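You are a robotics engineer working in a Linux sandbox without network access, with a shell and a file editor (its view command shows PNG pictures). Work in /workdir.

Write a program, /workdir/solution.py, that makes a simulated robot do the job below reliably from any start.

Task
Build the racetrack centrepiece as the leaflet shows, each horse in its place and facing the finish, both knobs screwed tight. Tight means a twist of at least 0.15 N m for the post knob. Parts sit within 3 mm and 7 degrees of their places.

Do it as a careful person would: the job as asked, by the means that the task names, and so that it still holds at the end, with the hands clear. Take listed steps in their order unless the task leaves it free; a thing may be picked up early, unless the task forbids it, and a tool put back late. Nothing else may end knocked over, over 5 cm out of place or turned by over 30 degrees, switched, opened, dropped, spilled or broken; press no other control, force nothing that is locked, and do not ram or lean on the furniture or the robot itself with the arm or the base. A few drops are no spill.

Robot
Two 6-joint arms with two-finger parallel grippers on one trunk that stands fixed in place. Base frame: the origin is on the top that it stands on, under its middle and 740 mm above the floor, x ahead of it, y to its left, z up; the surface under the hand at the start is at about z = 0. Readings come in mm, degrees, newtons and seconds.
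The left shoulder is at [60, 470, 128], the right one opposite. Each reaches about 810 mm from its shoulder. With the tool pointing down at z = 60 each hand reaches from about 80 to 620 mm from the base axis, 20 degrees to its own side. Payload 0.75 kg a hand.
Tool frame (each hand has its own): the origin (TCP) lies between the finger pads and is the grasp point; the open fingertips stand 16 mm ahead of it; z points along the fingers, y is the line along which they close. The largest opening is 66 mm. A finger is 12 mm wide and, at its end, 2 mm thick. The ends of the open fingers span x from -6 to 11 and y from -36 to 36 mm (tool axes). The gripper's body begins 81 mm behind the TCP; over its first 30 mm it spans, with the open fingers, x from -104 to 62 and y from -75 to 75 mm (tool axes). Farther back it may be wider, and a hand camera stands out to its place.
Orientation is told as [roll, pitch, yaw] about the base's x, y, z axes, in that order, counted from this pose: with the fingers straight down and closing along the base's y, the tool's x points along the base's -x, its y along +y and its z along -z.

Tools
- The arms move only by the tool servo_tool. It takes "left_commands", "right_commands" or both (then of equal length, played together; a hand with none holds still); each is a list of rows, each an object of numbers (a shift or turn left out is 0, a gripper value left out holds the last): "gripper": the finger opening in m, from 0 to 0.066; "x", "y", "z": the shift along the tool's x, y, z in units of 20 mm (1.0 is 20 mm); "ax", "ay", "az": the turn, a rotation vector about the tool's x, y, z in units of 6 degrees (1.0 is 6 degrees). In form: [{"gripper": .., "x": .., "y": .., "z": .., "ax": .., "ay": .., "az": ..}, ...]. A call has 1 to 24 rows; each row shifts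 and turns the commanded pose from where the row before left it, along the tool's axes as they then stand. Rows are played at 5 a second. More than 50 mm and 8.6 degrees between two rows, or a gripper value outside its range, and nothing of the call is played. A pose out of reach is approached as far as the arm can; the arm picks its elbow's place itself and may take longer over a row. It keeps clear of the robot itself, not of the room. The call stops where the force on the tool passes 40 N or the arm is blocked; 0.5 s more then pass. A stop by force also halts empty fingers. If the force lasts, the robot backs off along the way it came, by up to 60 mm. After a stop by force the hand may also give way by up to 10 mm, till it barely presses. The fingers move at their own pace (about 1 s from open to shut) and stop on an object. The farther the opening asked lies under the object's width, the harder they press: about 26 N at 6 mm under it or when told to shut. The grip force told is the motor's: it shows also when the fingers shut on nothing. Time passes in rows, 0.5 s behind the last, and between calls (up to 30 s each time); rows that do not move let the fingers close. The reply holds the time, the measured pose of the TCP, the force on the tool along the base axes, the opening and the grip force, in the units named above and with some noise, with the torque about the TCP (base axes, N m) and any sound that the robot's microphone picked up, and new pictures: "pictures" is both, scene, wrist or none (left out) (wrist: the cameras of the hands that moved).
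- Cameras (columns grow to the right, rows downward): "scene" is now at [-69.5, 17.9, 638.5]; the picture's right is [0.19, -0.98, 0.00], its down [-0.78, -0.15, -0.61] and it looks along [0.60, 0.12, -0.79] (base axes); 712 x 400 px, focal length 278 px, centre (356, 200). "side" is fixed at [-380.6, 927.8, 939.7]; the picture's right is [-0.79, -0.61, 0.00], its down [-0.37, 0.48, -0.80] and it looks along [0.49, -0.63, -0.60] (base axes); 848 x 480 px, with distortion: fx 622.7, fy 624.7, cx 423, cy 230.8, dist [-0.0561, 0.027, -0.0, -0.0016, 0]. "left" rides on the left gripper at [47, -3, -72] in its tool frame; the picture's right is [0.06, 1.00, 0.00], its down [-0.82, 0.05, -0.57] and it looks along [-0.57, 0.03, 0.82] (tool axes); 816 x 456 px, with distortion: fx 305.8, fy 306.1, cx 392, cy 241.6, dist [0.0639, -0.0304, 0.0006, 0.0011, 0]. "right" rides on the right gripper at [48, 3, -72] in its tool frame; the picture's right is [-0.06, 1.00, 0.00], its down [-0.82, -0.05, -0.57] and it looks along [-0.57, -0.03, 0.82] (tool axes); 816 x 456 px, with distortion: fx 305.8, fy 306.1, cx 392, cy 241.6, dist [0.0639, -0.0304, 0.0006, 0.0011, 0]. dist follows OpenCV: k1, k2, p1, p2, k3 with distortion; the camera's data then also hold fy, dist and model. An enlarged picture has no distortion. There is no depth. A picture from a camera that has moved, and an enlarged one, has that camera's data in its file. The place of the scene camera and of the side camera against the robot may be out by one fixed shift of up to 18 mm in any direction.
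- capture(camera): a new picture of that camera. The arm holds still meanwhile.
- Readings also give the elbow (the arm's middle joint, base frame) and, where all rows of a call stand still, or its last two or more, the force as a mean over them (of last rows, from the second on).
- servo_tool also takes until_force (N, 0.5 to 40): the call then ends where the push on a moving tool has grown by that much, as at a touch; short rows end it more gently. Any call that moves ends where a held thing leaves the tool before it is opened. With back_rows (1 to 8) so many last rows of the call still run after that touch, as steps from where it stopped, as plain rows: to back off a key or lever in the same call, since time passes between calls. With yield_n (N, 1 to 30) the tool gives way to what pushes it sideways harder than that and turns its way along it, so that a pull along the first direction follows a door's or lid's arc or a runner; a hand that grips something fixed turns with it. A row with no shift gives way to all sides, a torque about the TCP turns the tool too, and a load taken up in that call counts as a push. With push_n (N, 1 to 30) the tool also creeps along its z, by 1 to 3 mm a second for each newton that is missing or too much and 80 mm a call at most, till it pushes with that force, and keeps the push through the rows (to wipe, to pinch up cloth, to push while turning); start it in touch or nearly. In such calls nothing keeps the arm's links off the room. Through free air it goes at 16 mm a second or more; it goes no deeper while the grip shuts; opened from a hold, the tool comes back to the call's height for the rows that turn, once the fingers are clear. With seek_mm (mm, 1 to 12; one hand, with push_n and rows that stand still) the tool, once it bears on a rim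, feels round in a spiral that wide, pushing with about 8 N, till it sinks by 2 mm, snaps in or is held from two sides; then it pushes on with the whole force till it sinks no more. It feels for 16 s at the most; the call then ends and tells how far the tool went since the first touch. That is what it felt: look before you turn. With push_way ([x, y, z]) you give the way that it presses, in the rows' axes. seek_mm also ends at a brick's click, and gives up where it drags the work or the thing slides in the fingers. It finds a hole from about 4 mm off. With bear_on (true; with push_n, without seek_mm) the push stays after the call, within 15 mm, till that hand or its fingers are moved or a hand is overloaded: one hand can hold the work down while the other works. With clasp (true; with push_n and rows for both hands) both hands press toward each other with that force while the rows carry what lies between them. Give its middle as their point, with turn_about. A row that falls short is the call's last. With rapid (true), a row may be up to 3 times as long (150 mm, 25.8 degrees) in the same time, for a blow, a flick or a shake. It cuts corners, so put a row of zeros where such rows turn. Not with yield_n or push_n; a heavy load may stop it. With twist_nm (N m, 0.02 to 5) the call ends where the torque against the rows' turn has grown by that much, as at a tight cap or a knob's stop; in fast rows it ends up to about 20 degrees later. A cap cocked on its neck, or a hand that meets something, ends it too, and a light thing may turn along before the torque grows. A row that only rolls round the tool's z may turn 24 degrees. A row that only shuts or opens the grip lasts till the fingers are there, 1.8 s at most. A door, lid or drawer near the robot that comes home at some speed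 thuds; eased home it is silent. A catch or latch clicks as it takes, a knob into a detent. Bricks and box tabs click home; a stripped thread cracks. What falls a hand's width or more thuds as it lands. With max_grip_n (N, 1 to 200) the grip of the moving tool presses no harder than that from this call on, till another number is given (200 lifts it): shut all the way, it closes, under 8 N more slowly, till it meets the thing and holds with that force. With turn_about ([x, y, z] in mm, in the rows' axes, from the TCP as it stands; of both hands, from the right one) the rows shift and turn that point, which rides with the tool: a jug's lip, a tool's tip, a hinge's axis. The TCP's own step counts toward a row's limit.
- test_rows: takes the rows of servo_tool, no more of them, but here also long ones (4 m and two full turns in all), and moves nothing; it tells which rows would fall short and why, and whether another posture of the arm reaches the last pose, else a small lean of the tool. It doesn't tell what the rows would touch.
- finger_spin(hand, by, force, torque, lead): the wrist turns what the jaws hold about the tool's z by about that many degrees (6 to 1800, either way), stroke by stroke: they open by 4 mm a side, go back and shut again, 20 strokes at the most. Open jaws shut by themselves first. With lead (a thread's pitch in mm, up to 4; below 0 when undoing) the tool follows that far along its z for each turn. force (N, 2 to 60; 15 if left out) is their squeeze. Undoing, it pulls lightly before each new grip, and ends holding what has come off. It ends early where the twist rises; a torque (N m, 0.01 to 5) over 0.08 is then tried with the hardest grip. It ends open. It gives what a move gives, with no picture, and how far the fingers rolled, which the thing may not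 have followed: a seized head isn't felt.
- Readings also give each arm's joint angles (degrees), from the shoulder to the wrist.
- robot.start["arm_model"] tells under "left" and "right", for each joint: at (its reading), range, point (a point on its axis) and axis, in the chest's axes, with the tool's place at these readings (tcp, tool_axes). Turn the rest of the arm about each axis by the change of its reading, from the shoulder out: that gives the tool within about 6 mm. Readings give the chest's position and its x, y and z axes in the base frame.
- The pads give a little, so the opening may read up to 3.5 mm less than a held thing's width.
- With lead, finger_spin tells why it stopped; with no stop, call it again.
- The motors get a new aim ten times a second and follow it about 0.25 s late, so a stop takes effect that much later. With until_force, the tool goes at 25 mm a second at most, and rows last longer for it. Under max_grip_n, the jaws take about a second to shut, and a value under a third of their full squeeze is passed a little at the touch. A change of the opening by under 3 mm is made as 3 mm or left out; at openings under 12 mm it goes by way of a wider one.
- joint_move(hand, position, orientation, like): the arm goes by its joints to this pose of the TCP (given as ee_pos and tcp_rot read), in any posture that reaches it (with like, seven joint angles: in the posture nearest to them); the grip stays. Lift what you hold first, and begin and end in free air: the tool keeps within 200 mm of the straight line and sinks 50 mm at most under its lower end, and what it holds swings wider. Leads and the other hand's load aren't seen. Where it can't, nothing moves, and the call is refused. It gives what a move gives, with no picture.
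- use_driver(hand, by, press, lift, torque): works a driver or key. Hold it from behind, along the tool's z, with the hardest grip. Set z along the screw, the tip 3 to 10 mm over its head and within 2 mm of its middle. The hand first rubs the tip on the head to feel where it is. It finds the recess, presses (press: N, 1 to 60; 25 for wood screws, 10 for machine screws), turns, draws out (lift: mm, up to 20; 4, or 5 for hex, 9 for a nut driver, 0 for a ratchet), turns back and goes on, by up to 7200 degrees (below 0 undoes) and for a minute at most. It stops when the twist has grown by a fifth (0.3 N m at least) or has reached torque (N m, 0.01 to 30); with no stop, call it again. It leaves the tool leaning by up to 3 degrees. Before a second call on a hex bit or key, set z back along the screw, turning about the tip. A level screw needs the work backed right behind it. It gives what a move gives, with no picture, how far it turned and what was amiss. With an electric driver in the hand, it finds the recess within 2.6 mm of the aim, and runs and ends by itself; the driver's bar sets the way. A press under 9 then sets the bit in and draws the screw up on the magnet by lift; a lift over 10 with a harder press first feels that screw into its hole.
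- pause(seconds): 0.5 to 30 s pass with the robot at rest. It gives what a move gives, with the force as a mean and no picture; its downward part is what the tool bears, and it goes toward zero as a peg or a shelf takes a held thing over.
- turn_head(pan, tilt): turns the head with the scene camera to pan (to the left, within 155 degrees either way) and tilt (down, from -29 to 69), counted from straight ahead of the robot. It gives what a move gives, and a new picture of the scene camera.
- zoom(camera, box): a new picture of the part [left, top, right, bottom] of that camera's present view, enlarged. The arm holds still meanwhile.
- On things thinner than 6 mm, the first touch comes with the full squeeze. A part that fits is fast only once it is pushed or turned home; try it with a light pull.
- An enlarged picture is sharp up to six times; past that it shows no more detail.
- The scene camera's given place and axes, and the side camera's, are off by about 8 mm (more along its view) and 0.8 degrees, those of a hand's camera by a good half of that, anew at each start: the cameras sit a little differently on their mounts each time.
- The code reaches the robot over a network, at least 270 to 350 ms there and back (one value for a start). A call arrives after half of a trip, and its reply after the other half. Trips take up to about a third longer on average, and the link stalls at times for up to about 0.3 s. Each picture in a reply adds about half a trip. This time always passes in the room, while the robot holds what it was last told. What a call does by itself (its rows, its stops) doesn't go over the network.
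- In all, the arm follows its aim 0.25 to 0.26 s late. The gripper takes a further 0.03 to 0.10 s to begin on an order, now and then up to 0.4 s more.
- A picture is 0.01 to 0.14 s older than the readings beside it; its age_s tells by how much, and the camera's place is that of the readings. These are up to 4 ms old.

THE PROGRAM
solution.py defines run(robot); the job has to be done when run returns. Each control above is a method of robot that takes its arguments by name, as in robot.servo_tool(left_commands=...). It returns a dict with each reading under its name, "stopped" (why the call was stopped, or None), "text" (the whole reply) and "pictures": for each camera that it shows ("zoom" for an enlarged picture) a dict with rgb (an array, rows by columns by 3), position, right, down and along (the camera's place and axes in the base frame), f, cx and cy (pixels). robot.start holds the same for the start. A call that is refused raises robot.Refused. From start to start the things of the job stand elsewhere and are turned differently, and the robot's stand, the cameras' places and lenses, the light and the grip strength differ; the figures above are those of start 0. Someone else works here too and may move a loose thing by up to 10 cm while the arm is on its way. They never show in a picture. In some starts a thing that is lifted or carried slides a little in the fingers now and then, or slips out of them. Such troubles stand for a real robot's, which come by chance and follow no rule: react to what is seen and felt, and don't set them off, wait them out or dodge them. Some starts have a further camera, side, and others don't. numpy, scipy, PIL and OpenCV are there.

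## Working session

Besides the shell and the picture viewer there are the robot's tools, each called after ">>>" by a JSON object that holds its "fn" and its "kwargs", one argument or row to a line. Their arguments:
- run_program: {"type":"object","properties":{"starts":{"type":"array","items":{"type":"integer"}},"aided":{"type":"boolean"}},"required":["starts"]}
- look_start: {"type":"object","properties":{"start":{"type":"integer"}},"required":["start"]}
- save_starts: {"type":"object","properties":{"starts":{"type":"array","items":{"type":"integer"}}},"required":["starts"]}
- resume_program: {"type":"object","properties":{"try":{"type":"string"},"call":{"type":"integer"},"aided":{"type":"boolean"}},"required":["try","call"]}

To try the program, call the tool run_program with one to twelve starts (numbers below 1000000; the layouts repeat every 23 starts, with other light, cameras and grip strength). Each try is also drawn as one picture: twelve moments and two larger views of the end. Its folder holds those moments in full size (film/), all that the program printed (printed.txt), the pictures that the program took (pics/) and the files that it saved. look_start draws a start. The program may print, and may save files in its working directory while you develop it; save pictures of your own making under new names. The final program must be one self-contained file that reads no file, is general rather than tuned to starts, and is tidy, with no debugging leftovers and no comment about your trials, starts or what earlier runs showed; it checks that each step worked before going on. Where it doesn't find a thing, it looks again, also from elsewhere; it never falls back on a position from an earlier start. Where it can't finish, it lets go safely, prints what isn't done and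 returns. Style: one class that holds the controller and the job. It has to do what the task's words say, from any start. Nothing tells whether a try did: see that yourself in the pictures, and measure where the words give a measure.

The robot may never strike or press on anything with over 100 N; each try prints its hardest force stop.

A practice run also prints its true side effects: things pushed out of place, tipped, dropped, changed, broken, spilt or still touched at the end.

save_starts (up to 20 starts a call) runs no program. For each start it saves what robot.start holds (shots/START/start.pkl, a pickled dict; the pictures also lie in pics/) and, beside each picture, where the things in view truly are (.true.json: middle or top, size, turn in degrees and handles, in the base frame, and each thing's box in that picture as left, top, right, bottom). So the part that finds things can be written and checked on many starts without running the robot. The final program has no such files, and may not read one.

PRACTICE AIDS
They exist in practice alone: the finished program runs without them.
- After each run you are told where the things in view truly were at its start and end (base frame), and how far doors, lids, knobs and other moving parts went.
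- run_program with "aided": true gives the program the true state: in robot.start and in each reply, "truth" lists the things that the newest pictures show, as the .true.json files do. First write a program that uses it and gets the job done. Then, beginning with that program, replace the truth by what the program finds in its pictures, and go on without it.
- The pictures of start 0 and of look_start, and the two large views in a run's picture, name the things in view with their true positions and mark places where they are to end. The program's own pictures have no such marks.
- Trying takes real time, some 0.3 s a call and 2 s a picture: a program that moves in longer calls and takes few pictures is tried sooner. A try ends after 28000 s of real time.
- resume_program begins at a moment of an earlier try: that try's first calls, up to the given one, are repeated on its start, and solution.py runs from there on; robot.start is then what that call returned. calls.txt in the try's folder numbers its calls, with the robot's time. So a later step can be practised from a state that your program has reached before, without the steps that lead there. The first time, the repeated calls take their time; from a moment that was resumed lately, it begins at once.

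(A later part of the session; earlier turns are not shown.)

```bash
cd /workdir && cat src/60_move.py
```

```text
    # ------------------------------------------------------------ taking a part

    def opening_for(self, hand, part, tool, width):
        """As wide an opening round a part as the things next to it allow."""
        world = self.world(hand, [part], other_parked=True)
        joints = self.inverse(hand, np.array([tool, tool @ shift(z=-15)]))
        rooms = [self.clearances(hand, world, joints, width + extra)[:, 1].min() for extra in (24, 20, 16, 12)]
        return min(width + 24 - 4 * int(np.argmax(np.minimum(rooms, 5) - 0.1 * np.arange(4))), WIDEST)

    def look_at(self, part, view):
        """Brings a resting part's pose up to date from a fresh view; tells whether it is still there."""
        fit = self.fit_resting(part.kind, part.pose, [(view, self.screens(view, [part]))], 3.5, passes=4)
        print(f"  look {part.name} {fit.score:.2f} {fit.share:.2f}", amount(inv(part.pose) @ fit.pose))  #D
        if fit.score < 0.6 or part.kind.round or part.pose[2, 2] < 0.99:
            fit = self.search(part.kind, view, carry(part.pose, part.kind.centre), without=[part], guesses=[fit.pose])[0]
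            rivals = [rival for name in {other.name for other in self.lookalikes(part) if not part.examined}
                      for rival in self.search(KINDS[name], view, fit.centre, 15, [part])]
            print("  search %.2f" % fit.score, amount(inv(part.pose) @ fit.pose).round(), [round(rival.score, 2) for rival in rivals])  #D
            least = 0.58 if part.kind.paint == "gold" and not part.examined else 0.45
            if fit.score < least or any(rival.score > fit.score for rival in rivals):
                return False
        part.pose = fit.pose
        return True

    def settle_on(self, hand, tool, spots, tolerance, tries):
        """Nudges the hand until spots in its frame stand, seen from above, where a tool frame has them."""
        for attempt in range(tries + 1):
            gap = carry(self.tool(hand), spots) - carry(tool, spots)
            miss, height = norm(gap[:, :2], axis=1).max(), gap[:, 2].mean()
            print("  settle", gap.mean(0), "%.2f" % miss)  #D
            if attempt == tries or (miss < tolerance and abs(height) < 2.5):
                return
            self.nudge(hand, tool)

    def close_on(self, hand, part, tool, width):
        """Runs the open fingers in to a tool frame on a part and shuts them."""
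        opening = self.opening(hand)
        above = tool @ shift(z=-0.55 * APPROACH)
        path = np.r_[self.line(hand, self.tool(hand), above), self.line(hand, above, tool)]
        self.swing(hand, *path, speed=14, spin=4, rest=1)
        if (inv(tool) @ self.tool(hand))[2, 3] < -5:
            self.back_off(hand)
            self.failed.append((hand, tool))
            raise Trouble(f"the fingers landed on the {part.name}", lost=part)
        self.settle_on(hand, tool, [(0, 0, 12)], 1.6, 2)
        slack = amount(inv(self.tool(hand)) @ tool) * (1, 0, 1, 0, 1, 0)
        self.grip(hand, 0)
        print("  grip %.1f of %.0f" % (self.opening(hand), width))  #D
        if not width - 6.5 < self.opening(hand) < width + 3:
            self.grip(hand, opening)
            self.back_off(hand)
            self.failed.append((hand, tool))
            raise Trouble(f"the {part.name} was missed", lost=part)
        self.arm[hand].held = Record(part=part, in_hand=motion(slack) @ inv(tool) @ part.pose, width=width, stood=False)
        self.forget(part)

    def pick(self, plan):
        """Takes a part as planned, unless a look at it shows that the plan no longer fits.

        One that is wedged halfway into its seat is only gripped, as a pull would lift the board."""
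        hand, part = plan.hand, plan.part
        grasp = inv(part.pose) @ plan.tool
        opening = self.opening_for(hand, part, plan.tool, plan.width)
        self.travel(hand, self.inverse(hand, plan.tool @ shift(z=-APPROACH)), opening)
        if not self.look_at(part, self.wrist_view(hand)):
            self.failed.append((hand, plan.tool))
            raise Trouble(f"the {part.name} is not where it was", lost=part)
        variants = part.pose @ part.kind.symmetry @ grasp
        changes = norm(amount(inv(plan.tool) @ variants), axis=1)
        tool = variants[changes.argmin()]
        level = shift(z=max(plan.tool[2, 3] - tool[2, 3], 0)) @ tool
        cost = self.hold_costs(hand, self.world(hand, [part]), level[None], np.array([plan.width]), plan.lift, 1.0)
        if changes.min() > 18 or np.isinf(cost[0]):
            self.failed.append((hand, plan.tool))
            return
        self.close_on(hand, part, tool, plan.width)
        held = self.arm[hand].held
        held.in_hand, held.stood = plan.skew @ held.in_hand, part.last[2, 2] > 0.99
        if not plan.wedged:
            self.glide(hand, shift(z=plan.lift + HOVER) @ tool)
        self.fit_held(hand, [self.wrist_view(hand)])

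    def shove(self, part, plan):
        """Slowly pushes a part that cannot be taken where it lies."""
        hand = plan.hand
        self.park(OTHER[hand])
        self.travel(hand, self.inverse(hand, plan.start @ shift(z=-APPROACH)), 0)
        self.glide(hand, plan.start, speed=10)
        self.glide(hand, plan.end, speed=2.5, rest=1)
        part.pose = plan.end @ inv(plan.start) @ part.pose
        self.glide(hand, blend(plan.end, plan.start, np.array([0.1]))[0], speed=5)
        self.back_off(hand)

    def hand_over(self, hand, move):
        """Passes the held part to the other hand, which takes it less deep if it has shut over the giving fingers."""
        held, other = self.arm[hand].held, OTHER[hand]
        part = held.part
        self.travel(hand, move.posture)
        self.fit_held(hand, [self.wrist_view(hand)])
        part.pose = self.tool(hand) @ held.in_hand
        try:
            self.travel(other, self.inverse(other, part.pose @ move.taker @ shift(z=-APPROACH)), move.width + HANDOVER_SLACK)
            view = self.wrist_view(other)
            self.check_hold(hand)
            looks = [(view, self.screens(view, [part]))]
            fit = max((fit_shape(part.kind.shape, part.pose @ shift(*aside), looks, (3, 3, 3, 1.5, 1.5, 1.5), passes=4)
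                       for aside in np.r_[np.zeros((1, 3)), 6 * np.eye(3), -6 * np.eye(3)]), key=lambda fit: fit.score)
            print("  taker %.2f" % fit.score, fit.scores, amount(inv(part.pose @ move.taker) @ fit.pose @ move.taker), fit.spread)  #D
            for back in (0, 2.5, 5):
                part.pose = fit.pose
                self.close_on(other, part, part.pose @ move.taker @ shift(z=-back), move.width)
                self.grip(hand, held.width + HANDOVER_SLACK)
                if self.opening(hand) > held.width + HANDOVER_SLACK - 3:
                    break
                self.grip(hand, 0)
                self.release(other, move.width + HANDOVER_SLACK)
            else:
                raise Trouble("the hands are in each other's way")
        finally:
            part.pose = None
        self.arm[hand].held = None
        self.back_off(hand, rest=1)
        self.check_hold(other)
        self.park(hand)
        self.fit_held(other, [self.wrist_view(other)])

    def back_off(self, hand, distance=APPROACH, **options):
        return self.glide(hand, self.tool(hand) @ shift(z=-distance), speed=18, **options)

    # ------------------------------------------------------------ setting a part down

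    def move_board(self, pose):
        for part in self.parts:
            if part.plugged:
                part.pose = pose @ inv(self.board) @ part.pose
        self.board = pose

    def follow_board(self):
        """Keeps up with the board, should it have been moved."""
        def best_fit(starts):
            view = self.zoom("scene", carry(self.board, BOARD.corners))
            looks, pivot, fits = [(view, self.screens(view))], shift(*carry(self.board, BOARD.middle)), []
            for pose in pivot @ motion(starts) @ inv(pivot) @ self.board:
                fit = fit_together([(GRASS, pose), (MOUTHS, pose)], looks, (4, 4, 0, 0, 0, 1), pivot, 4, 500)
                fits.append(Record(score=fit.score, pose=fit.move @ pose))
            return max(fits, key=lambda fit: fit.score)

        before, fit = self.board, best_fit(np.zeros((1, 6)))
        print("  board %.2f" % fit.score, amount(inv(self.board) @ fit.pose))  #D
        if fit.score < 0.5 and (guess := self.rough_board(self.scene_view(self.call("capture", camera="scene"), "scene"))) is not None:
            self.move_board(shift(z=before[2, 3] - guess[2, 3]) @ guess)
            again = best_fit([(x, y, 0, 0, 0, yaw) for x, y, yaw in product((-15, 0, 15), (-15, 0, 15), (-4, 0, 4))])
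            fit = max(fit, again, key=lambda fit: fit.score)
        self.move_board(fit.pose if fit.score > 0.4 else before)

    def view_error(self, view, place, far):
        """The motion that takes a place to where a view finds it, by the things round it; None if it does not."""
        near = self.pose_of(place)[:3, 3]
        built = [part for part in self.parts if part.plugged and norm((part.pose[:3, 3] - near)[:2]) < 110]
        if place.screwed:
            marks, sway = [(part.kind.shape, part.pose) for part in built if part.name == "banner"], (2.5, 2.5, 1, 0.7, 0.7, 0.8)
        else:
            marks, sway = [(GRASS, self.board), (MOUTHS, self.board)], (1.5, 1.5, 1, 0.2, 0.2, 0.3)
            marks += [(part.kind.shape, part.pose) for part in built if part.name != "banner"]
        pivot = frame(view.pose[:3, :3] if far else np.eye(3), near)
        looks = [(view, self.screens(view))]
        fit = max((fit_together(marks, looks, np.r_[(slack, slack, 1), sway[3:]] if far else sway, pivot, 4, 500)
                   for slack in ((1.5, 4) if far else (0,))), key=lambda fit: fit.score)
        print("  error %.2f" % fit.score, fit.scores, amount(inv(pivot) @ fit.move @ pivot), fit.spread[:3])  #D
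        return fit.move if fit.score > 0.3 else None

    def views_round(self, hand, points, place):
        """Views of some points from this hand, the head and the other hand, all tied to where this hand finds a place."""
        views, error = [self.wrist_view(hand)], np.eye(4)
        if place.plugged:
            far = [self.zoom(camera, points) for camera in ("scene", OTHER[hand])]
            found = self.view_error(views[0], place, False)
            seen = found is not None
            error = found if seen else error
            for view in far:
                found = self.view_error(view, place, True)
                if found is not None:
                    view.pose = error @ inv(found) @ view.pose
                    views.append(view)
            if len(views) == 1 and not seen:
                raise Trouble("the board is not where it was")
        return views, error

    def fit_held(self, hand, views):
        """Measures how the part sits in the fingers, between which it may have slid or swung."""
        held, tool = self.arm[hand].held, self.tool(hand)
        looks = [(view, self.screens(view, [held.part])) for view in views]
        shape, pivot = held.part.kind.shape, tool @ shift(z=10)
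        best = None
        for _ in range(3):
            fits = [fit_shape(shape, pivot @ motion(slip) @ shift(z=-10) @ held.in_hand, looks, (3, 1, 3, 2, 4, 1), pivot, passes=4)
                    for slip in SLIPS]
            fit = fits[np.argmax([fit.score for fit in fits] - np.abs(SLIPS) @ (0.0015, 0, 0.0015, 0, 0.003, 0))]
            slip = amount(inv(pivot) @ fit.pose @ inv(tool @ held.in_hand) @ pivot)
            print("  held %.2f" % fit.score, fit.scores, slip, fit.spread)  #D
            if best and fit.score < best.score + 0.08:
                break
            best, held.in_hand = fit, inv(tool) @ fit.pose
            if norm(slip) < 9:
                break
        if (turned := right_way_up(held.part.name, best.pose, looks)) is not best.pose:
            held.in_hand = inv(tool) @ turned
            raise Trouble(f"the {held.part.name} is upside down")

    def sight(self, hand, place, twist):
        """Measures the held part afresh; gives the pose that it has to reach, as this hand finds it."""
        held = self.arm[hand].held
        part = held.part
        part.pose = self.tool(hand) @ held.in_hand
        points = np.concatenate([carry(pose, part.kind.shape.corners) for pose in (part.pose, self.pose_of(place))])
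        views, error = self.views_round(hand, points, place)
        part.pose = None
        self.check_hold(hand)
        self.fit_held(hand, views)
        seat = error @ self.pose_of(place)
        if place.screwed:
            screen = [(part.kind.shape, self.tool(hand) @ held.in_hand, 1.0)]
            looks = [(view, self.screens(view, self.parts) + screen) for view in views]
            stud = fit_shape(STUD, seat, looks, (0.7, 0.7, 0, 0, 0, 0), count=60)
            print("  stud %.2f" % stud.score, stud.scores, (stud.pose - seat)[:3, 3], stud.spread[:2])  #D
            seat = stud.pose
        return seat @ twist

    def feet_off(self, hand, target):
        """How far the held part's feet are from a pose: the worst miss sideways, the least and the greatest height."""
        held = self.arm[hand].held
        gap = carry(self.tool(hand) @ held.in_hand, held.part.kind.feet) - carry(target, held.part.kind.feet)
        return norm(gap[:, :2], axis=1).max(), gap[:, 2].min(), gap[:, 2].max()

    def dip(self, hand, place, target, attempt):
        """Lines the held part up just over its seat and lowers it a little way in; later attempts aim round about."""
        held = self.arm[hand].held
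        lowest = self.feet_off(hand, target)[1]
        if lowest < place.lift + 2:
            self.glide(hand, shift(z=place.lift + 4 - lowest) @ self.tool(hand), speed=6)
        aside = turn(2, 137.5 * attempt) @ (0.3 * np.sqrt(max(attempt - 1, 0)), 0, 0)
        above = shift(*aside[:2], place.lift + 2.5) @ target @ inv(held.in_hand)
        if norm(amount(inv(self.tool(hand)) @ above)) > 16:
            self.glide(hand, shift(z=5) @ above, speed=8)
        self.nudge(hand, above)
        self.settle_on(hand, above, carry(held.in_hand, held.part.kind.feet), 0.5 if held.part.name in ("post", "knob") else 0.9, 3)
        self.glide(hand, shift(z=-7) @ above, speed=3.5, rest=1)
        print("  dip", (self.tool(hand) @ held.in_hand - target)[:3, 3], self.reading[hand + "_force"])  #D

    def bear_down(self, hand, tools, force):
        """Presses straight down while the tool goes through these frames, and eases off again."""
        path = self.inverse(hand, shift(z=-1) @ tools)
        levers = np.degrees(self.forward(hand, path[:, None] + np.eye(6)) - self.forward(hand, path)[:, None])[..., 2, 3] / 1000
        self.follow(hand, path - force * np.minimum(np.arange(1, len(path) + 1) / 3, 1)[:, None] * levers / STIFFNESS)
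        print("  press", force, len(tools), (self.tool(hand) - tools[0])[:3, 3], self.reading[hand + "_force"])  #D
        self.nudge(hand, self.tool(hand))

    def press(self, hand, force):
        """Presses the held part home, a round one with a turn to and fro."""
        held, tool = self.arm[hand].held, self.tool(hand)
        axis = shift(*(tool @ held.in_hand)[:3, 3])
        angles = 20 * np.r_[0, 0, 0, np.sin(np.linspace(0, 2 * np.pi, 17))] if held.part.kind.round else np.zeros(5)
        angles = angles[(np.abs(angles) < 1) | self.free_angles(hand, held.part, axis, inv(axis) @ tool, angles, held.width)]
        self.bear_down(hand, axis @ frame(turn(2, -angles)) @ inv(axis) @ tool, force)

    def tamp(self, part):
        """Presses on the middle of a part's top with shut fingers."""
        top = part.pose @ shift(z=part.kind.shape.corners[:, 2].max())
        attitudes = turn(2, np.arange(0, 360, 90))[:, None] @ turn(1, (0, -12, 12)) @ TOOL_DOWN
        tools = top @ frame(attitudes.reshape(-1, 3, 3)) @ shift(z=-FINGERTIPS)
        costs = np.array([self.hold_costs(hand, self.world(hand, [part], other_parked=True), tools, np.zeros(len(tools)), 0)
                          for hand in HANDS])
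        if np.isinf(costs.min()):
            raise Trouble(f"no hand can press on the {part.name}")
        side, choice = np.unravel_index(costs.argmin(), costs.shape)
        hand, tool = HANDS[side], tools[choice]
        self.park(OTHER[hand])
        self.travel(hand, self.inverse(hand, tool @ shift(z=-APPROACH)), 0)
        self.glide(hand, shift(z=4) @ tool)
        self.settle_on(hand, shift(z=4) @ tool, [(0, 0, FINGERTIPS)], 1.5, 2)
        self.glide(hand, shift(z=-1) @ tool, speed=4, rest=1)
        self.bear_down(hand, np.array([tool] * 5), 8)
        self.back_off(hand, rest=1)

    def insert(self, hand, place, twist):
        """Brings the held part home into its seat, looking after each move at how it stands."""
        held = self.arm[hand].held
        home = 1.2 + THREAD * place.screwed
        snug, planned = held.part.kind.snug, held.in_hand
        dips = pushes = 0
        while dips < 10:
            target = self.sight(hand, place, twist)
            miss, _, height = self.feet_off(hand, target)
            print("  [%d] OFF miss %.2f height %.2f" % (self.ncall, miss, height), amount(inv(target) @ self.tool(hand) @ held.in_hand))  #D
            askew = snug and angle_between((self.tool(hand) @ held.in_hand)[:3, 2], target[:3, 2]) > 4
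            entry = 0.4 if snug and miss < 1.2 and not pushes else 2
            if height > max(place.lift - entry, home) or miss > (6 if height < home else 3):
                if norm(amount(inv(planned) @ held.in_hand)) > 20:
                    raise Trouble(f"the {held.part.name} has shifted in the fingers")
                self.dip(hand, place, target, dips)
                dips, pushes = dips + 1, 0
            elif height < home and not askew or pushes == 4:
                return
            elif pushes or snug:
                pushes += 1
                if askew:
                    self.nudge(hand, shift(z=height) @ target @ inv(held.in_hand))
                self.press(hand, 4 * pushes + 7 * snug)
            else:
                pushes += 1
                self.glide(hand, shift(z=-2.5) @ target @ inv(held.in_hand), speed=5, rest=1)
                print("  push", (self.tool(hand) @ held.in_hand - target)[:3, 3], self.reading[hand + "_force"])  #D
        raise Trouble(f"the {held.part.name} does not go in")

    def release(self, hand, opening, distance=APPROACH):
        self.arm[hand].held = None
        self.grip(hand, opening)
        self.back_off(hand, distance, rest=1)

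    def check_seat(self, hand, part, place, pose, tolerance):
        """Looks whether a part that a hand has just left stands in a pose."""
        part.pose = pose
        views, error = self.views_round(hand, carry(pose, part.kind.shape.corners), place)
        looks = [(view, self.screens(view, [part])) for view in views]
        fit = fit_shape(part.kind.shape, error @ pose, looks, (1.5, 1.5, 2, 2, 2, 1.5), passes=4)
        off = amount(inv(error @ pose) @ fit.pose)
        print("  put %.2f" % fit.score, fit.scores, off)  #D
        if fit.score < 0.4 or (place.plugged and (norm(off[:2]) > 4 or off[2] > tolerance or norm(off[3:5]) > 6)):
            raise Trouble(f"the {part.name} does not sit", lost=part)
        part.plugged = place.plugged
        if part.name == "banner" and place.plugged:
            part.pose = inv(error) @ fit.pose

    def put(self, hand, place, twist):
        """Sets the held part at a place and checks that it sits there."""
        held = self.arm[hand].held
        part = held.part
        self.follow_board()
        above = self.inverse(hand, shift(z=place.lift + HOVER) @ self.pose_of(place) @ twist @ inv(held.in_hand))
        miss, _, height = self.feet_off(hand, self.pose_of(place) @ twist)
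        if miss > 6 or height > place.lift:
            self.travel(hand, above)
        if place.plugged:
            try:
                self.insert(hand, place, twist)
            except Trouble:
                self.glide(hand, shift(z=self.forward(hand, above)[2, 3] - self.tool(hand)[2, 3]) @ self.tool(hand))
                raise
        else:
            self.glide(hand, shift(z=-2) @ self.sight(hand, place, twist) @ inv(held.in_hand), speed=5, rest=1)
        if place.screwed:
            self.catch_thread(hand)
        opening = self.opening_for(hand, part, self.tool(hand), held.width) - 4
        self.release(hand, opening, 28 if place.screwed else APPROACH)
        self.check_seat(hand, part, place, shift(z=(THREAD - 0.5) * place.screwed) @ self.pose_of(place) @ twist, 2.2 + place.screwed)

    def lay_down(self, hand):
        """Lays the held part on a free spot of the table, as nearly as can be in a way in which it rests."""
        held = self.arm[hand].held
        part, kind = held.part, held.part.kind
        tilts = np.arange(-40, 41, 5)
        attitudes = turn(1, tilts) @ TOOL_DOWN @ held.in_hand[:3, :3]
        ups = (np.array(kind.rests)[:, None] @ kind.symmetry[:, :3, :3])[:, :, 2].reshape(-1, 3)
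        attitude = attitudes[np.argmin(angle_between(attitudes[:, None, 2], ups).min(1) + np.abs(tilts) / 2)]
        tools = np.array([place.pose for place in self.table_spots(part, attitude, range(0, 360, 30))]) @ inv(held.in_hand)
        tools = shift(z=max(3 - carry(tools[0], fingers(held.width + 12).corners)[:, 2].min(), 0)) @ tools
        costs = self.hold_costs(hand, self.world(hand), tools, np.full(len(tools), held.width), 0, 0.7)
        if np.isinf(costs.min()):
            raise Trouble(f"there is no room to lay the {part.name} down")
        tool = tools[costs.argmin()]
        print(f"[{self.ncall}] LAY DOWN", hand, amount(tool))  #D
        self.travel(hand, self.inverse(hand, shift(z=HOVER) @ tool))
        self.glide(hand, tool, speed=5, rest=1)
        part.last = tool @ held.in_hand
        self.release(hand, held.width + 20)
```

```bash
cd /workdir && cat src/00_head.py src/65_screw.py src/70_job.py src/99_run.py dev.py exp/common.py exp/e9.py
```

```text
"""Builds the racetrack centrepiece with two soft arms."""
from functools import cache
from itertools import product
from types import SimpleNamespace as Record

import cv2
import numpy as np
from numpy.linalg import inv, norm
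from scipy.optimize import least_squares
from scipy.spatial import ConvexHull
from scipy.spatial.transform import Rotation

HANDS = ("left", "right")
CAMERAS = ("scene", *HANDS)
OTHER = {"left": "right", "right": "left"}
TOOL_DOWN = np.diag([-1.0, 1.0, -1.0])
TOOL_ON_WRIST = np.array([[0.0, 0.0, 1.0], [0.0, 1.0, 0.0], [-1.0, 0.0, 0.0]])
JOINTS = [0, 1, 3, 4, 5, 6]
STIFFNESS = np.array([3.0, 3.0, 6.3, 1.3, 2.4, 1.0])  # N m a degree
WIDEST = 66.0
FINGERTIPS = 16.0
APPROACH = 55.0
HOVER = 12.0
SHOVE = 45.0
STATION_COST = 4.0
HANDOVER_COST = 4.5
ASKEW_COST = 9.0
MOST_MOVES, MOST_MISHAPS = 160, 30
HANDOVER_SLACK = 10.0
# A knob's thread: how high over its seat it begins, and its pitch.
THREAD = 7.6
PITCH = 1.25
KNOB_OPENING = 37.0
# Twists that the wrist reads, its own friction included: a knob meets its seat, is tight, is well tight.
SEATING, TIGHT, WELL_TIGHT = 0.1, 0.2, 0.255
# Clearances: fingers to floors and to things, palm and links to floors and to things, the arm to itself.
LEAST_ROOM = np.array([1.5, 1.5, 8.0, 8.0, 3.0])
GOOD_ROOM = np.array([4.5, 7.0, 25.0, 25.0, 14.0])

# Ways in which a part may have shifted between the fingers: along the tool's x and z, and about its y.
SLIPS = np.array([(x, 0, z, 0, swing, 0) for swing in (0, -12, 12) for x, z in ((0, 0), (-7, 0), (7, 0), (0, -7), (0, 7))])

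# Board frame: origin on the top face midway between the two post sockets,
# x along the track towards the finish, y towards the infield.
BOARD_HEIGHT = 20.0
TRAY_HEIGHT = 18.0
PEG = 11.0
BOARD_X = (-310.0, 50.0)
BOARD_Y = (-108.0, 150.0)
TRACK_Y = 72.0
WORK_X = (-730.0, 570.0)
WORK_Y = (-410.0, 390.0)
HOLES = np.array([
    (-230, 126), (-150, 126), (-70, 126), (-283, 85), (-193, 85), (-148, 85), (-58, 85),
    (-177, 53), (-143, 53), (-272, 18), (-238, 18), (-82, -17), (-48, -17), (-202, -52),
    (-168, -52), (-283, -85), (-193, -85), (-148, -85), (-58, -85), (0, 85), (0, -85)], float)
HOLES = np.c_[HOLES, np.zeros(len(HOLES))]
TABLE_COLOUR = np.array([1.055, 1.0, 0.89])
# Where the thick upright strokes of the word FINISH stand along the banner.
STEMS = np.array([-40.5, -24.3, 5.5, 29.7, 40.5])


class Trouble(Exception):
    """A step did not work out; lost names a part whose pose can no longer be trusted, weight counts as mishaps."""

    def __init__(self, message, lost=None, weight=1):
        super().__init__(message)
        self.lost, self.weight = lost, weight


    # ------------------------------------------------------------ screwing a knob down

    def free_angles(self, hand, part, axis, grasp, angles, opening=KNOB_OPENING):
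        """At which angles, counted clockwise round a part's axis, a hand can stand in a grasp."""
        joints = self.inverse(hand, axis @ frame(turn(2, -angles)) @ grasp)
        free = np.isfinite(self.strain(hand, joints))
        if free.any():
            world = self.world(hand, [part], other_parked=True)
            free[free] = np.all(self.clearances(hand, world, joints[free], opening) > LEAST_ROOM, 1)
        return free

    def plan_stroke(self, part, knob):
        """The hand, grasp and angles that give a knob a long turn with little lean, or None."""
        angles, strokes = np.arange(0, 720, 6.0), []
        for hand, lean in product(HANDS, (0, 5, -5, 10, -10, 16, -16, 23, -23)):
            grasp = frame(turn(1, lean) @ TOOL_DOWN, (0, 0, 16)) @ shift(z=4 - FINGERTIPS)
            free = np.all([self.free_angles(hand, part, shift(z=rise) @ knob, grasp @ shift(z=-back), angles)
                           for rise, back in ((-THREAD, 0), (2, 0), (0, 28))], 0)
            for first, after in np.flatnonzero(np.diff(np.r_[False, free, False])).reshape(-1, 2):
                start, end = angles[first], angles[after - 1]
                strokes.append(Record(hand=hand, grasp=grasp, start=start, end=end, worth=end - start - 4 * abs(lean)))
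        return max((stroke for stroke in strokes if stroke.end > stroke.start + 20), key=lambda s: s.worth, default=None)

    def orbit(self, hand, knob, grasp, start, end):
        """Carries the tool round a knob's axis from one angle to another."""
        if not grasp[:2, 2:].any():
            return self.roll(hand, end - start)
        angles = np.linspace(start, end, int(abs(end - start) / 8) + 2)[1:]
        return self.follow(hand, self.inverse(hand, knob @ frame(turn(2, -angles)) @ grasp), rest=1)

    def catch_thread(self, hand):
        """Gives a knob that has been set on its stud a first turn under a light push."""
        held = self.arm[hand].held
        knob = shift(*(self.tool(hand) @ held.in_hand)[:3, 3])
        grasp, angles = inv(knob) @ self.tool(hand), np.arange(6, 250, 6.0)
        free = np.minimum.accumulate(self.free_angles(hand, held.part, knob, grasp @ shift(z=-28), angles))
        if free.any():
            self.orbit(hand, shift(z=-1.2) @ knob, grasp, 0, angles[free][-1])
        print("  catch", 6 * free.sum(), (inv(knob) @ self.tool(hand) @ held.in_hand)[:3, 3], self.reading[hand + "_force"])  #D

    def wind(self, stroke, knob, twists):
        """Turns a gripped knob until it is tight or the stroke ends, and notes the twists felt; gives the last angle."""
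        hand, angle = stroke.hand, stroke.start
        while angle < stroke.end and not self.is_tight(twists):
            step = min(20 if twists[-1] < SEATING else 3, stroke.end - angle)
            self.orbit(hand, knob, stroke.grasp, angle, angle + step)
            twists.append(-self.tool(hand)[:3, 2] @ self.reading[hand + "_torque"])
            angle += step
        print("  wind %.0f" % (angle - stroke.start), np.array(twists[-8:]), (inv(knob) @ self.tool(hand))[:3, 3], self.opening(hand))  #D
        return angle

    @staticmethod
    def is_tight(twists):
        return min(twists[-2:]) > WELL_TIGHT or min(twists[-5:]) > TIGHT

    def tighten(self, part, place):
        """Screws a knob down its stud, stroke by stroke, until the wrist feels it tight."""
        seat = self.pose_of(place)[2, 3]
        stroke = self.plan_stroke(part, shift(*part.pose[:3, 3]))
        if stroke is None:
            raise Trouble("no hand can turn the knob")
        hand, grasp = stroke.hand, frame(turn(2, -stroke.start)) @ stroke.grasp
        print(f"[{self.ncall}] TIGHTEN", hand, angle_between(grasp[:3, 2], (0, 0, -1)).round(), stroke.start, stroke.end, "t", self.reading["t"])  #D
        self.park(OTHER[hand])
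        self.travel(hand, self.inverse(hand, shift(*part.pose[:3, 3]) @ grasp @ shift(z=-28)), KNOB_OPENING)
        twists, seen, turned = [0.0], [], 0
        while turned < 1.5 * 360 * THREAD / PITCH and not part.tight:
            view = self.wrist_view(hand)
            fit = fit_shape(part.kind.shape, part.pose, [(view, self.screens(view, [part]))], (2.5, 2.5, 0.4, 0, 0, 0), passes=4)
            print("  knob %.2f" % fit.score, (fit.pose - part.pose)[:3, 3])  #D
            if fit.score < 0.4:
                self.back_off(hand, 28)
                raise Trouble("the knob is not on its stud", lost=part)
            seen.append(fit.pose[:2, 3])
            knob = shift(*(seen[0] + seen[-1]) / 2, part.pose[2, 3])
            if not turned:
                self.glide(hand, knob @ grasp, speed=8)
            self.nudge(hand, knob @ grasp)
            self.settle_on(hand, knob @ grasp, [(0, 0, 12)], 0.9, 2)
            self.grip(hand, 0)
            angle = self.wind(stroke, knob, twists)
            self.grip(hand, KNOB_OPENING)
            turned += angle - stroke.start
            part.pose[2, 3] = max(part.pose[2, 3] - (angle - stroke.start) / 360 * PITCH, seat)
            part.tight = self.is_tight(twists)
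            if not part.tight:
                self.orbit(hand, knob, stroke.grasp, angle, stroke.start)
        print("  turned", turned, part.tight)  #D
        self.back_off(hand, 28, rest=1)
        self.check_seat(hand, part, place, self.pose_of(place), 2.5)

    # ------------------------------------------------------------ the job

    def holder(self):
        return next((hand for hand in HANDS if self.arm[hand].held), None)

    def part_at(self, step):
        return next((part for part in self.parts if part.step == step), None)

    def unfinished(self):
        return [step for step in STEPS if not self.part_at(step) or step[0] == "knob" and not self.part_at(step).tight]

    @staticmethod
    def forget(part):
        vars(part).update(last=part.last if part.pose is None else part.pose, pose=None, plugged=False, step=None, tight=False)

    def sits(self, part, step, slack=2.0):
        """Whether a part's known pose is a step's place."""
        place = self.place_of(step)
        off = min(amount(inv(self.pose_of(place) @ part.kind.symmetry) @ part.pose), key=norm)
        return (part.name == step[0] and norm(off[:2]) < 2 + slack and -5 < off[2] < slack + THREAD * place.screwed
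                and norm(off[3:5]) < 4 + slack and abs(off[5]) < 6 + slack)

    def fetch(self, step):
        """Takes up the handiest loose part for a step; one that was lost is looked for first."""
        loose = [part for part in self.parts if part.name == step[0] and part.step is None]
        lost = [part for part in loose if part.pose is None]
        if len(lost) == len(loose) or any(part.last is not None for part in lost):
            part = max(lost, key=lambda part: part.last is not None)
            try:
                self.locate(part)
            finally:
                part.last = None
            return
        loose = [part for part in loose if part.pose is not None]
        for part in loose:
            if self.sits(part, step):
                print("  SITS already")  #D
                vars(part).update(step=step, plugged=True, pose=self.pose_of(self.place_of(step)) if step[0] != "knob" else part.pose)
                return
        plans = [self.plan_pick(part, self.place_of(step)) for part in loose]
        plan = min(filter(None, plans), key=lambda plan: plan.cost - 100 * self.on_board(plan.part), default=None)
        part = plan.part if plan else loose[0]
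        misses = sum(norm((tool - part.pose)[:3, 3]) < part.kind.shape.radius + 10 for _, tool in self.failed)
        if (plan is None or misses > 3) and part.examined and self.depth_of(part) < 4 and (shove := self.plan_shove(part)):
            print(f"[{self.ncall}] SHOVE", shove.hand, amount(shove.start), (shove.end - shove.start)[:3, 3])  #D
            self.shove(part, shove)
            plan = None
        if plan is None:
            raise Trouble(f"no {step[0]} can be taken", lost=part)
        print(f"[{self.ncall}] PICK {step[0]} {plan.hand} slant {angle_between(plan.tool[:3, 2], (0, 0, -1)):.0f} width {plan.width} skew {amount(plan.skew)[3]:.0f} cost {plan.cost:.1f} at", plan.part.pose[:3, 3], "t", self.reading["t"])  #D
        self.park(OTHER[plan.hand])
        self.pick(plan)

    def on_board(self, part):
        return depth_in(BOARD, carry(inv(self.board) @ part.pose, part.kind.shape.corners)).min() < 10

    def advance(self, step):
        """Makes the next move towards a step."""
        goal, hand = self.place_of(step), self.holder()
        if hand is None:
            if self.part_at(step):
                self.tighten(self.part_at(step), goal)
                self.tamp(next(part for part in self.parts if part.name == "banner"))
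            else:
                self.fetch(step)
            return
        part = self.arm[hand].held.part
        self.park(OTHER[hand])
        move = self.plan_carry(hand, goal) if part.name == step[0] and not self.part_at(step) else None
        if move is None:
            self.lay_down(hand)
            return
        print(f"[{self.ncall}] MOVE {hand} cost {move.cost:.1f}", "handover" if move.place is None else "goal" if move.place is goal else move.place.pose[:3, 3], "t", self.reading["t"])  #D
        if move.place is None:
            self.hand_over(hand, move)
        else:
            self.put(hand, move.place, move.twist)
            part.step = step if move.place is goal else None

    def inspect(self):
        """Looks from three sides whether all that was built still stands; what does not is forgotten."""
        for hand in HANDS:
            self.park(hand)
        self.follow_board()
        built = [part for part in self.parts if part.step]
        if built:
            corners = np.concatenate([carry(part.pose, part.kind.shape.corners) for part in built])
            views = [self.zoom(camera, corners) for camera in CAMERAS]
            for part in built:
                fits = [fit_shape(part.kind.shape, part.pose, [(view, self.screens(view, [part]))], (2, 2, 2, 0, 0, 0))
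                        for view in views]
                print("  stands", part.name, *["%.2f/%.2f" % (fit.score, fit.share) for fit in fits])  #D
                if sum(fit.score * fit.share for fit in fits) <= 0.45 * sum(fit.share for fit in fits):
                    self.forget(part)

    def build(self):
        """Works through the leaflet's steps, always on the first that is not done, and looks the work over after any mishap."""
        doubtful, mishaps = False, 0
        for _ in range(MOST_MOVES):
            try:
                if doubtful or not self.unfinished():
                    doubtful = False
                    self.inspect()
                if not self.unfinished() or mishaps > MOST_MISHAPS:
                    return
                self.advance(self.unfinished()[0])
                self.progress()  #D
            except Trouble as trouble:
                print(f"[{self.ncall}] TROUBLE", trouble)  #D
                doubtful, mishaps = True, mishaps + trouble.weight
                if trouble.lost:
                    self.forget(trouble.lost)

    def prepare(self):
        """Finds the board, calibrates on it and finds the parts; tells whether that worked."""
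        try:
            for hand in HANDS:
                self.wake(hand)
            self.find_board()
            for hand in HANDS:
                self.calibrate(hand)
            for camera in CAMERAS:
                self.balance(camera)
            self.survey()
        except Trouble as trouble:
            print("Could not begin:", trouble)
            return False
        return True

    def withdraw(self):
        """Leaves both hands empty and clear of the work."""
        for hand in 2 * sorted(HANDS, key=lambda hand: self.arm[hand].held is None):
            try:
                if self.arm[hand].held:
                    self.lay_down(hand)
                self.park(hand)
            except Trouble as trouble:
                print("While clearing the hands:", trouble)

    def work(self):
        if any(self.prepare() for _ in range(3)):
            self.build()
            self.withdraw()
        for name, place, _ in self.unfinished():
            print(f"Not done: the {name} at {place[:2]} on the board")


def run(robot):
    Builder(robot).work()

import pickle, time, os, sys, traceback
np.set_printoptions(precision=2, suppress=True, linewidth=200)
class Dev(Builder):
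    def __init__(self, robot):
        self.log = []; self.t0 = time.time(); self.ncall = 0
        super().__init__(robot)
    def call(self, control, **kw):
        t = time.time()
        self.ncall += 1
        r = super().call(control, **kw)
        d = {k: v for k, v in r.items() if k != 'pictures'}
        d['pictures'] = {k: {a: b for a, b in v.items() if a != 'rgb'} for k, v in r.get('pictures', {}).items()}
        d['real'] = time.time() - t
        self.log.append((control, kw, d))
        for l in r['text'].split('\n'):
            if 'out of reach' in l or 'leant' in l or 'sound' in l.lower(): print('NOTE', self.ncall, l[:200])
        if r.get('stopped'): print('STOP', self.ncall, control, r['stopped'])
        return r
    def wrist_view(self, hand, reply=None):
        v = super().wrist_view(hand, reply); self.keep(hand, v); return v
    def zoom(self, cam, *a, **k):
        v = super().zoom(cam, *a, **k); self.keep('z' + cam, v); return v
    def keep(self, name, v):
        if self.bench is None and name != 'pano': return
        os.makedirs('v', exist_ok=True)
        st = {k: x for k, x in self.state().items() if k not in ('overview', 'sightings', 'first_view')}
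        st['reading'] = {k: x for k, x in self.reading.items() if k != 'pictures'}
        st['parts'] = [Record(**{**vars(p), 'kind': None}) for p in self.parts]
        st['arm'] = {h: Record(**{**vars(a), 'picture': None, 'held': a.held and Record(**{**vars(a.held), 'part': [p is a.held.part for p in self.parts].index(True)})}) for h, a in self.arm.items()}
        pickle.dump((Record(**{**vars(v), 'rgb': cv2.imencode('.jpg', v.rgb[:, :, ::-1], [1, 97])[1]}), st), open(f'v/{self.ncall:04d}_{name}.pkl', 'wb'))
    def put(self, hand, place, twist):
        part = self.arm[hand].held.part
        try: return super().put(hand, place, twist)
        finally:
            T = [t for t in self.reading.get('truth') or [] if kname(t) == part.name]
            if T:
                t = min(T, key=lambda t: norm(np.array(t['centre']) - self.pose_of(place)[:3, 3]))
                print('  truth', t['centre'], t['yaw'], t['tilt'], 'want', carry(self.pose_of(place), part.kind.shape.middle).round(1))
    def panorama(self):
        v = super().panorama(); self.keep('pano', v); return v
    def progress(self):
        n = len(STEPS) - len(self.unfinished())
        if n > getattr(self, 'done', 0) and not self.holder(): self.done = n; self.checkpoint(f's{n}')
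    def state(self):
        return {k: v for k, v in self.__dict__.items() if k not in ('robot', 'log', 'reading', 't0')}
    def checkpoint(self, name):
        pickle.dump({**self.state(), 'reading': {k: x for k, x in self.reading.items() if k != 'pictures'}}, open(f'state_{name}.pkl', 'wb')); print('CHECKPOINT', name, 'call', self.ncall, 't', self.reading['t'])
    def restore(self, path):
        self.__dict__.update(pickle.load(open(path, 'rb')))
        for p in self.parts: p.kind = KINDS[p.name]
    def save(self):
        pickle.dump(self.log, open('log.pkl', 'wb')); print('real %.0f' % (time.time() - self.t0), 'cpu %.0f' % time.process_time())
def run(robot):
    global OUT
    OUT = sys.stdout; sys.stdout = open('log.txt', 'w', buffering=1)
    if 'RESUME' in globals():
        b = Dev.__new__(Dev); b.robot = robot; b.log = []; b.t0 = time.time(); b.restore(RESUME); b.reading.update(robot.start)
    else: b = Dev(robot)
    try: main(b)
    except Exception: traceback.print_exc(file=sys.stdout); print('CRASH', traceback.format_exc()[-300:], file=OUT)
    b.save(); sys.stdout = OUT
NAMES={'track fence':'fence','finish post':'post','finish banner':'banner','rose bush':'bush','podium':'podium','gold trophy':'trophy','post knob':'knob'}
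def kname(t): return NAMES.get(t['name'],t['name'].replace('race',''))
def tpose(t):
    k=KINDS[kname(t)]
    return frame(turn(2,t['yaw'])@turn(1,t['tilt']),t['centre'])@shift(*-k.shape.middle)
def setup(b):
    for h in HANDS: b.wake(h)
    b.find_board()
    for h in HANDS: b.calibrate(h)
    r=b.solve_calibration(); print(len(b.sightings), 'board',amount(b.board)); print(r.x[4:].reshape(2,-1)); print('rms',np.std(r.fun[len(r.x):]))
    b.bench=b.board.copy(); b.leaflet=b.board@shift(-160,175,-18)
    b.checkpoint('cal')
def dump(b,name,view,**kw):
    pickle.dump(dict(view=view,**kw),open(f'v_{name}.pkl','wb'))
def wzoom(b,h,v,pts):
    px=project(v,pts); size=np.array(v.rgb.shape[1::-1]); half=np.clip((np.ptp(px,axis=0)/size).max(),1/6,1)*size/2
    mid=np.clip((px.min(0)+px.max(0))/2,half,size-half)
    r=b.call('zoom',camera=h,box=[int(e) for e in np.r_[mid-half,mid+half]]); p=r['pictures']['zoom']
    return make_view(p,v.pose)
def truth(b,name,near=None):
    L=[t for t in b.reading['truth'] if name in t['name']]
    return None if not L else L[0] if near is None else min(L,key=lambda t:norm(np.array(t['centre'][:2])-near[:2]))
def tstr(t): return None if t is None else (t['centre'],t['yaw'],t['tilt'])
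START=int(os.getcwd().split('start')[-1])
def main(b):
    if 'RESUME' not in globals():
        b.prepare()
        print('board',amount(b.board),len(b.sightings))
        b.checkpoint('survey'); print([p.name for p in b.parts if p.pose is None])
    b.build(); b.withdraw()
    print('left',[s[0] for s in b.unfinished()],'t',b.reading['t'],file=OUT)
```

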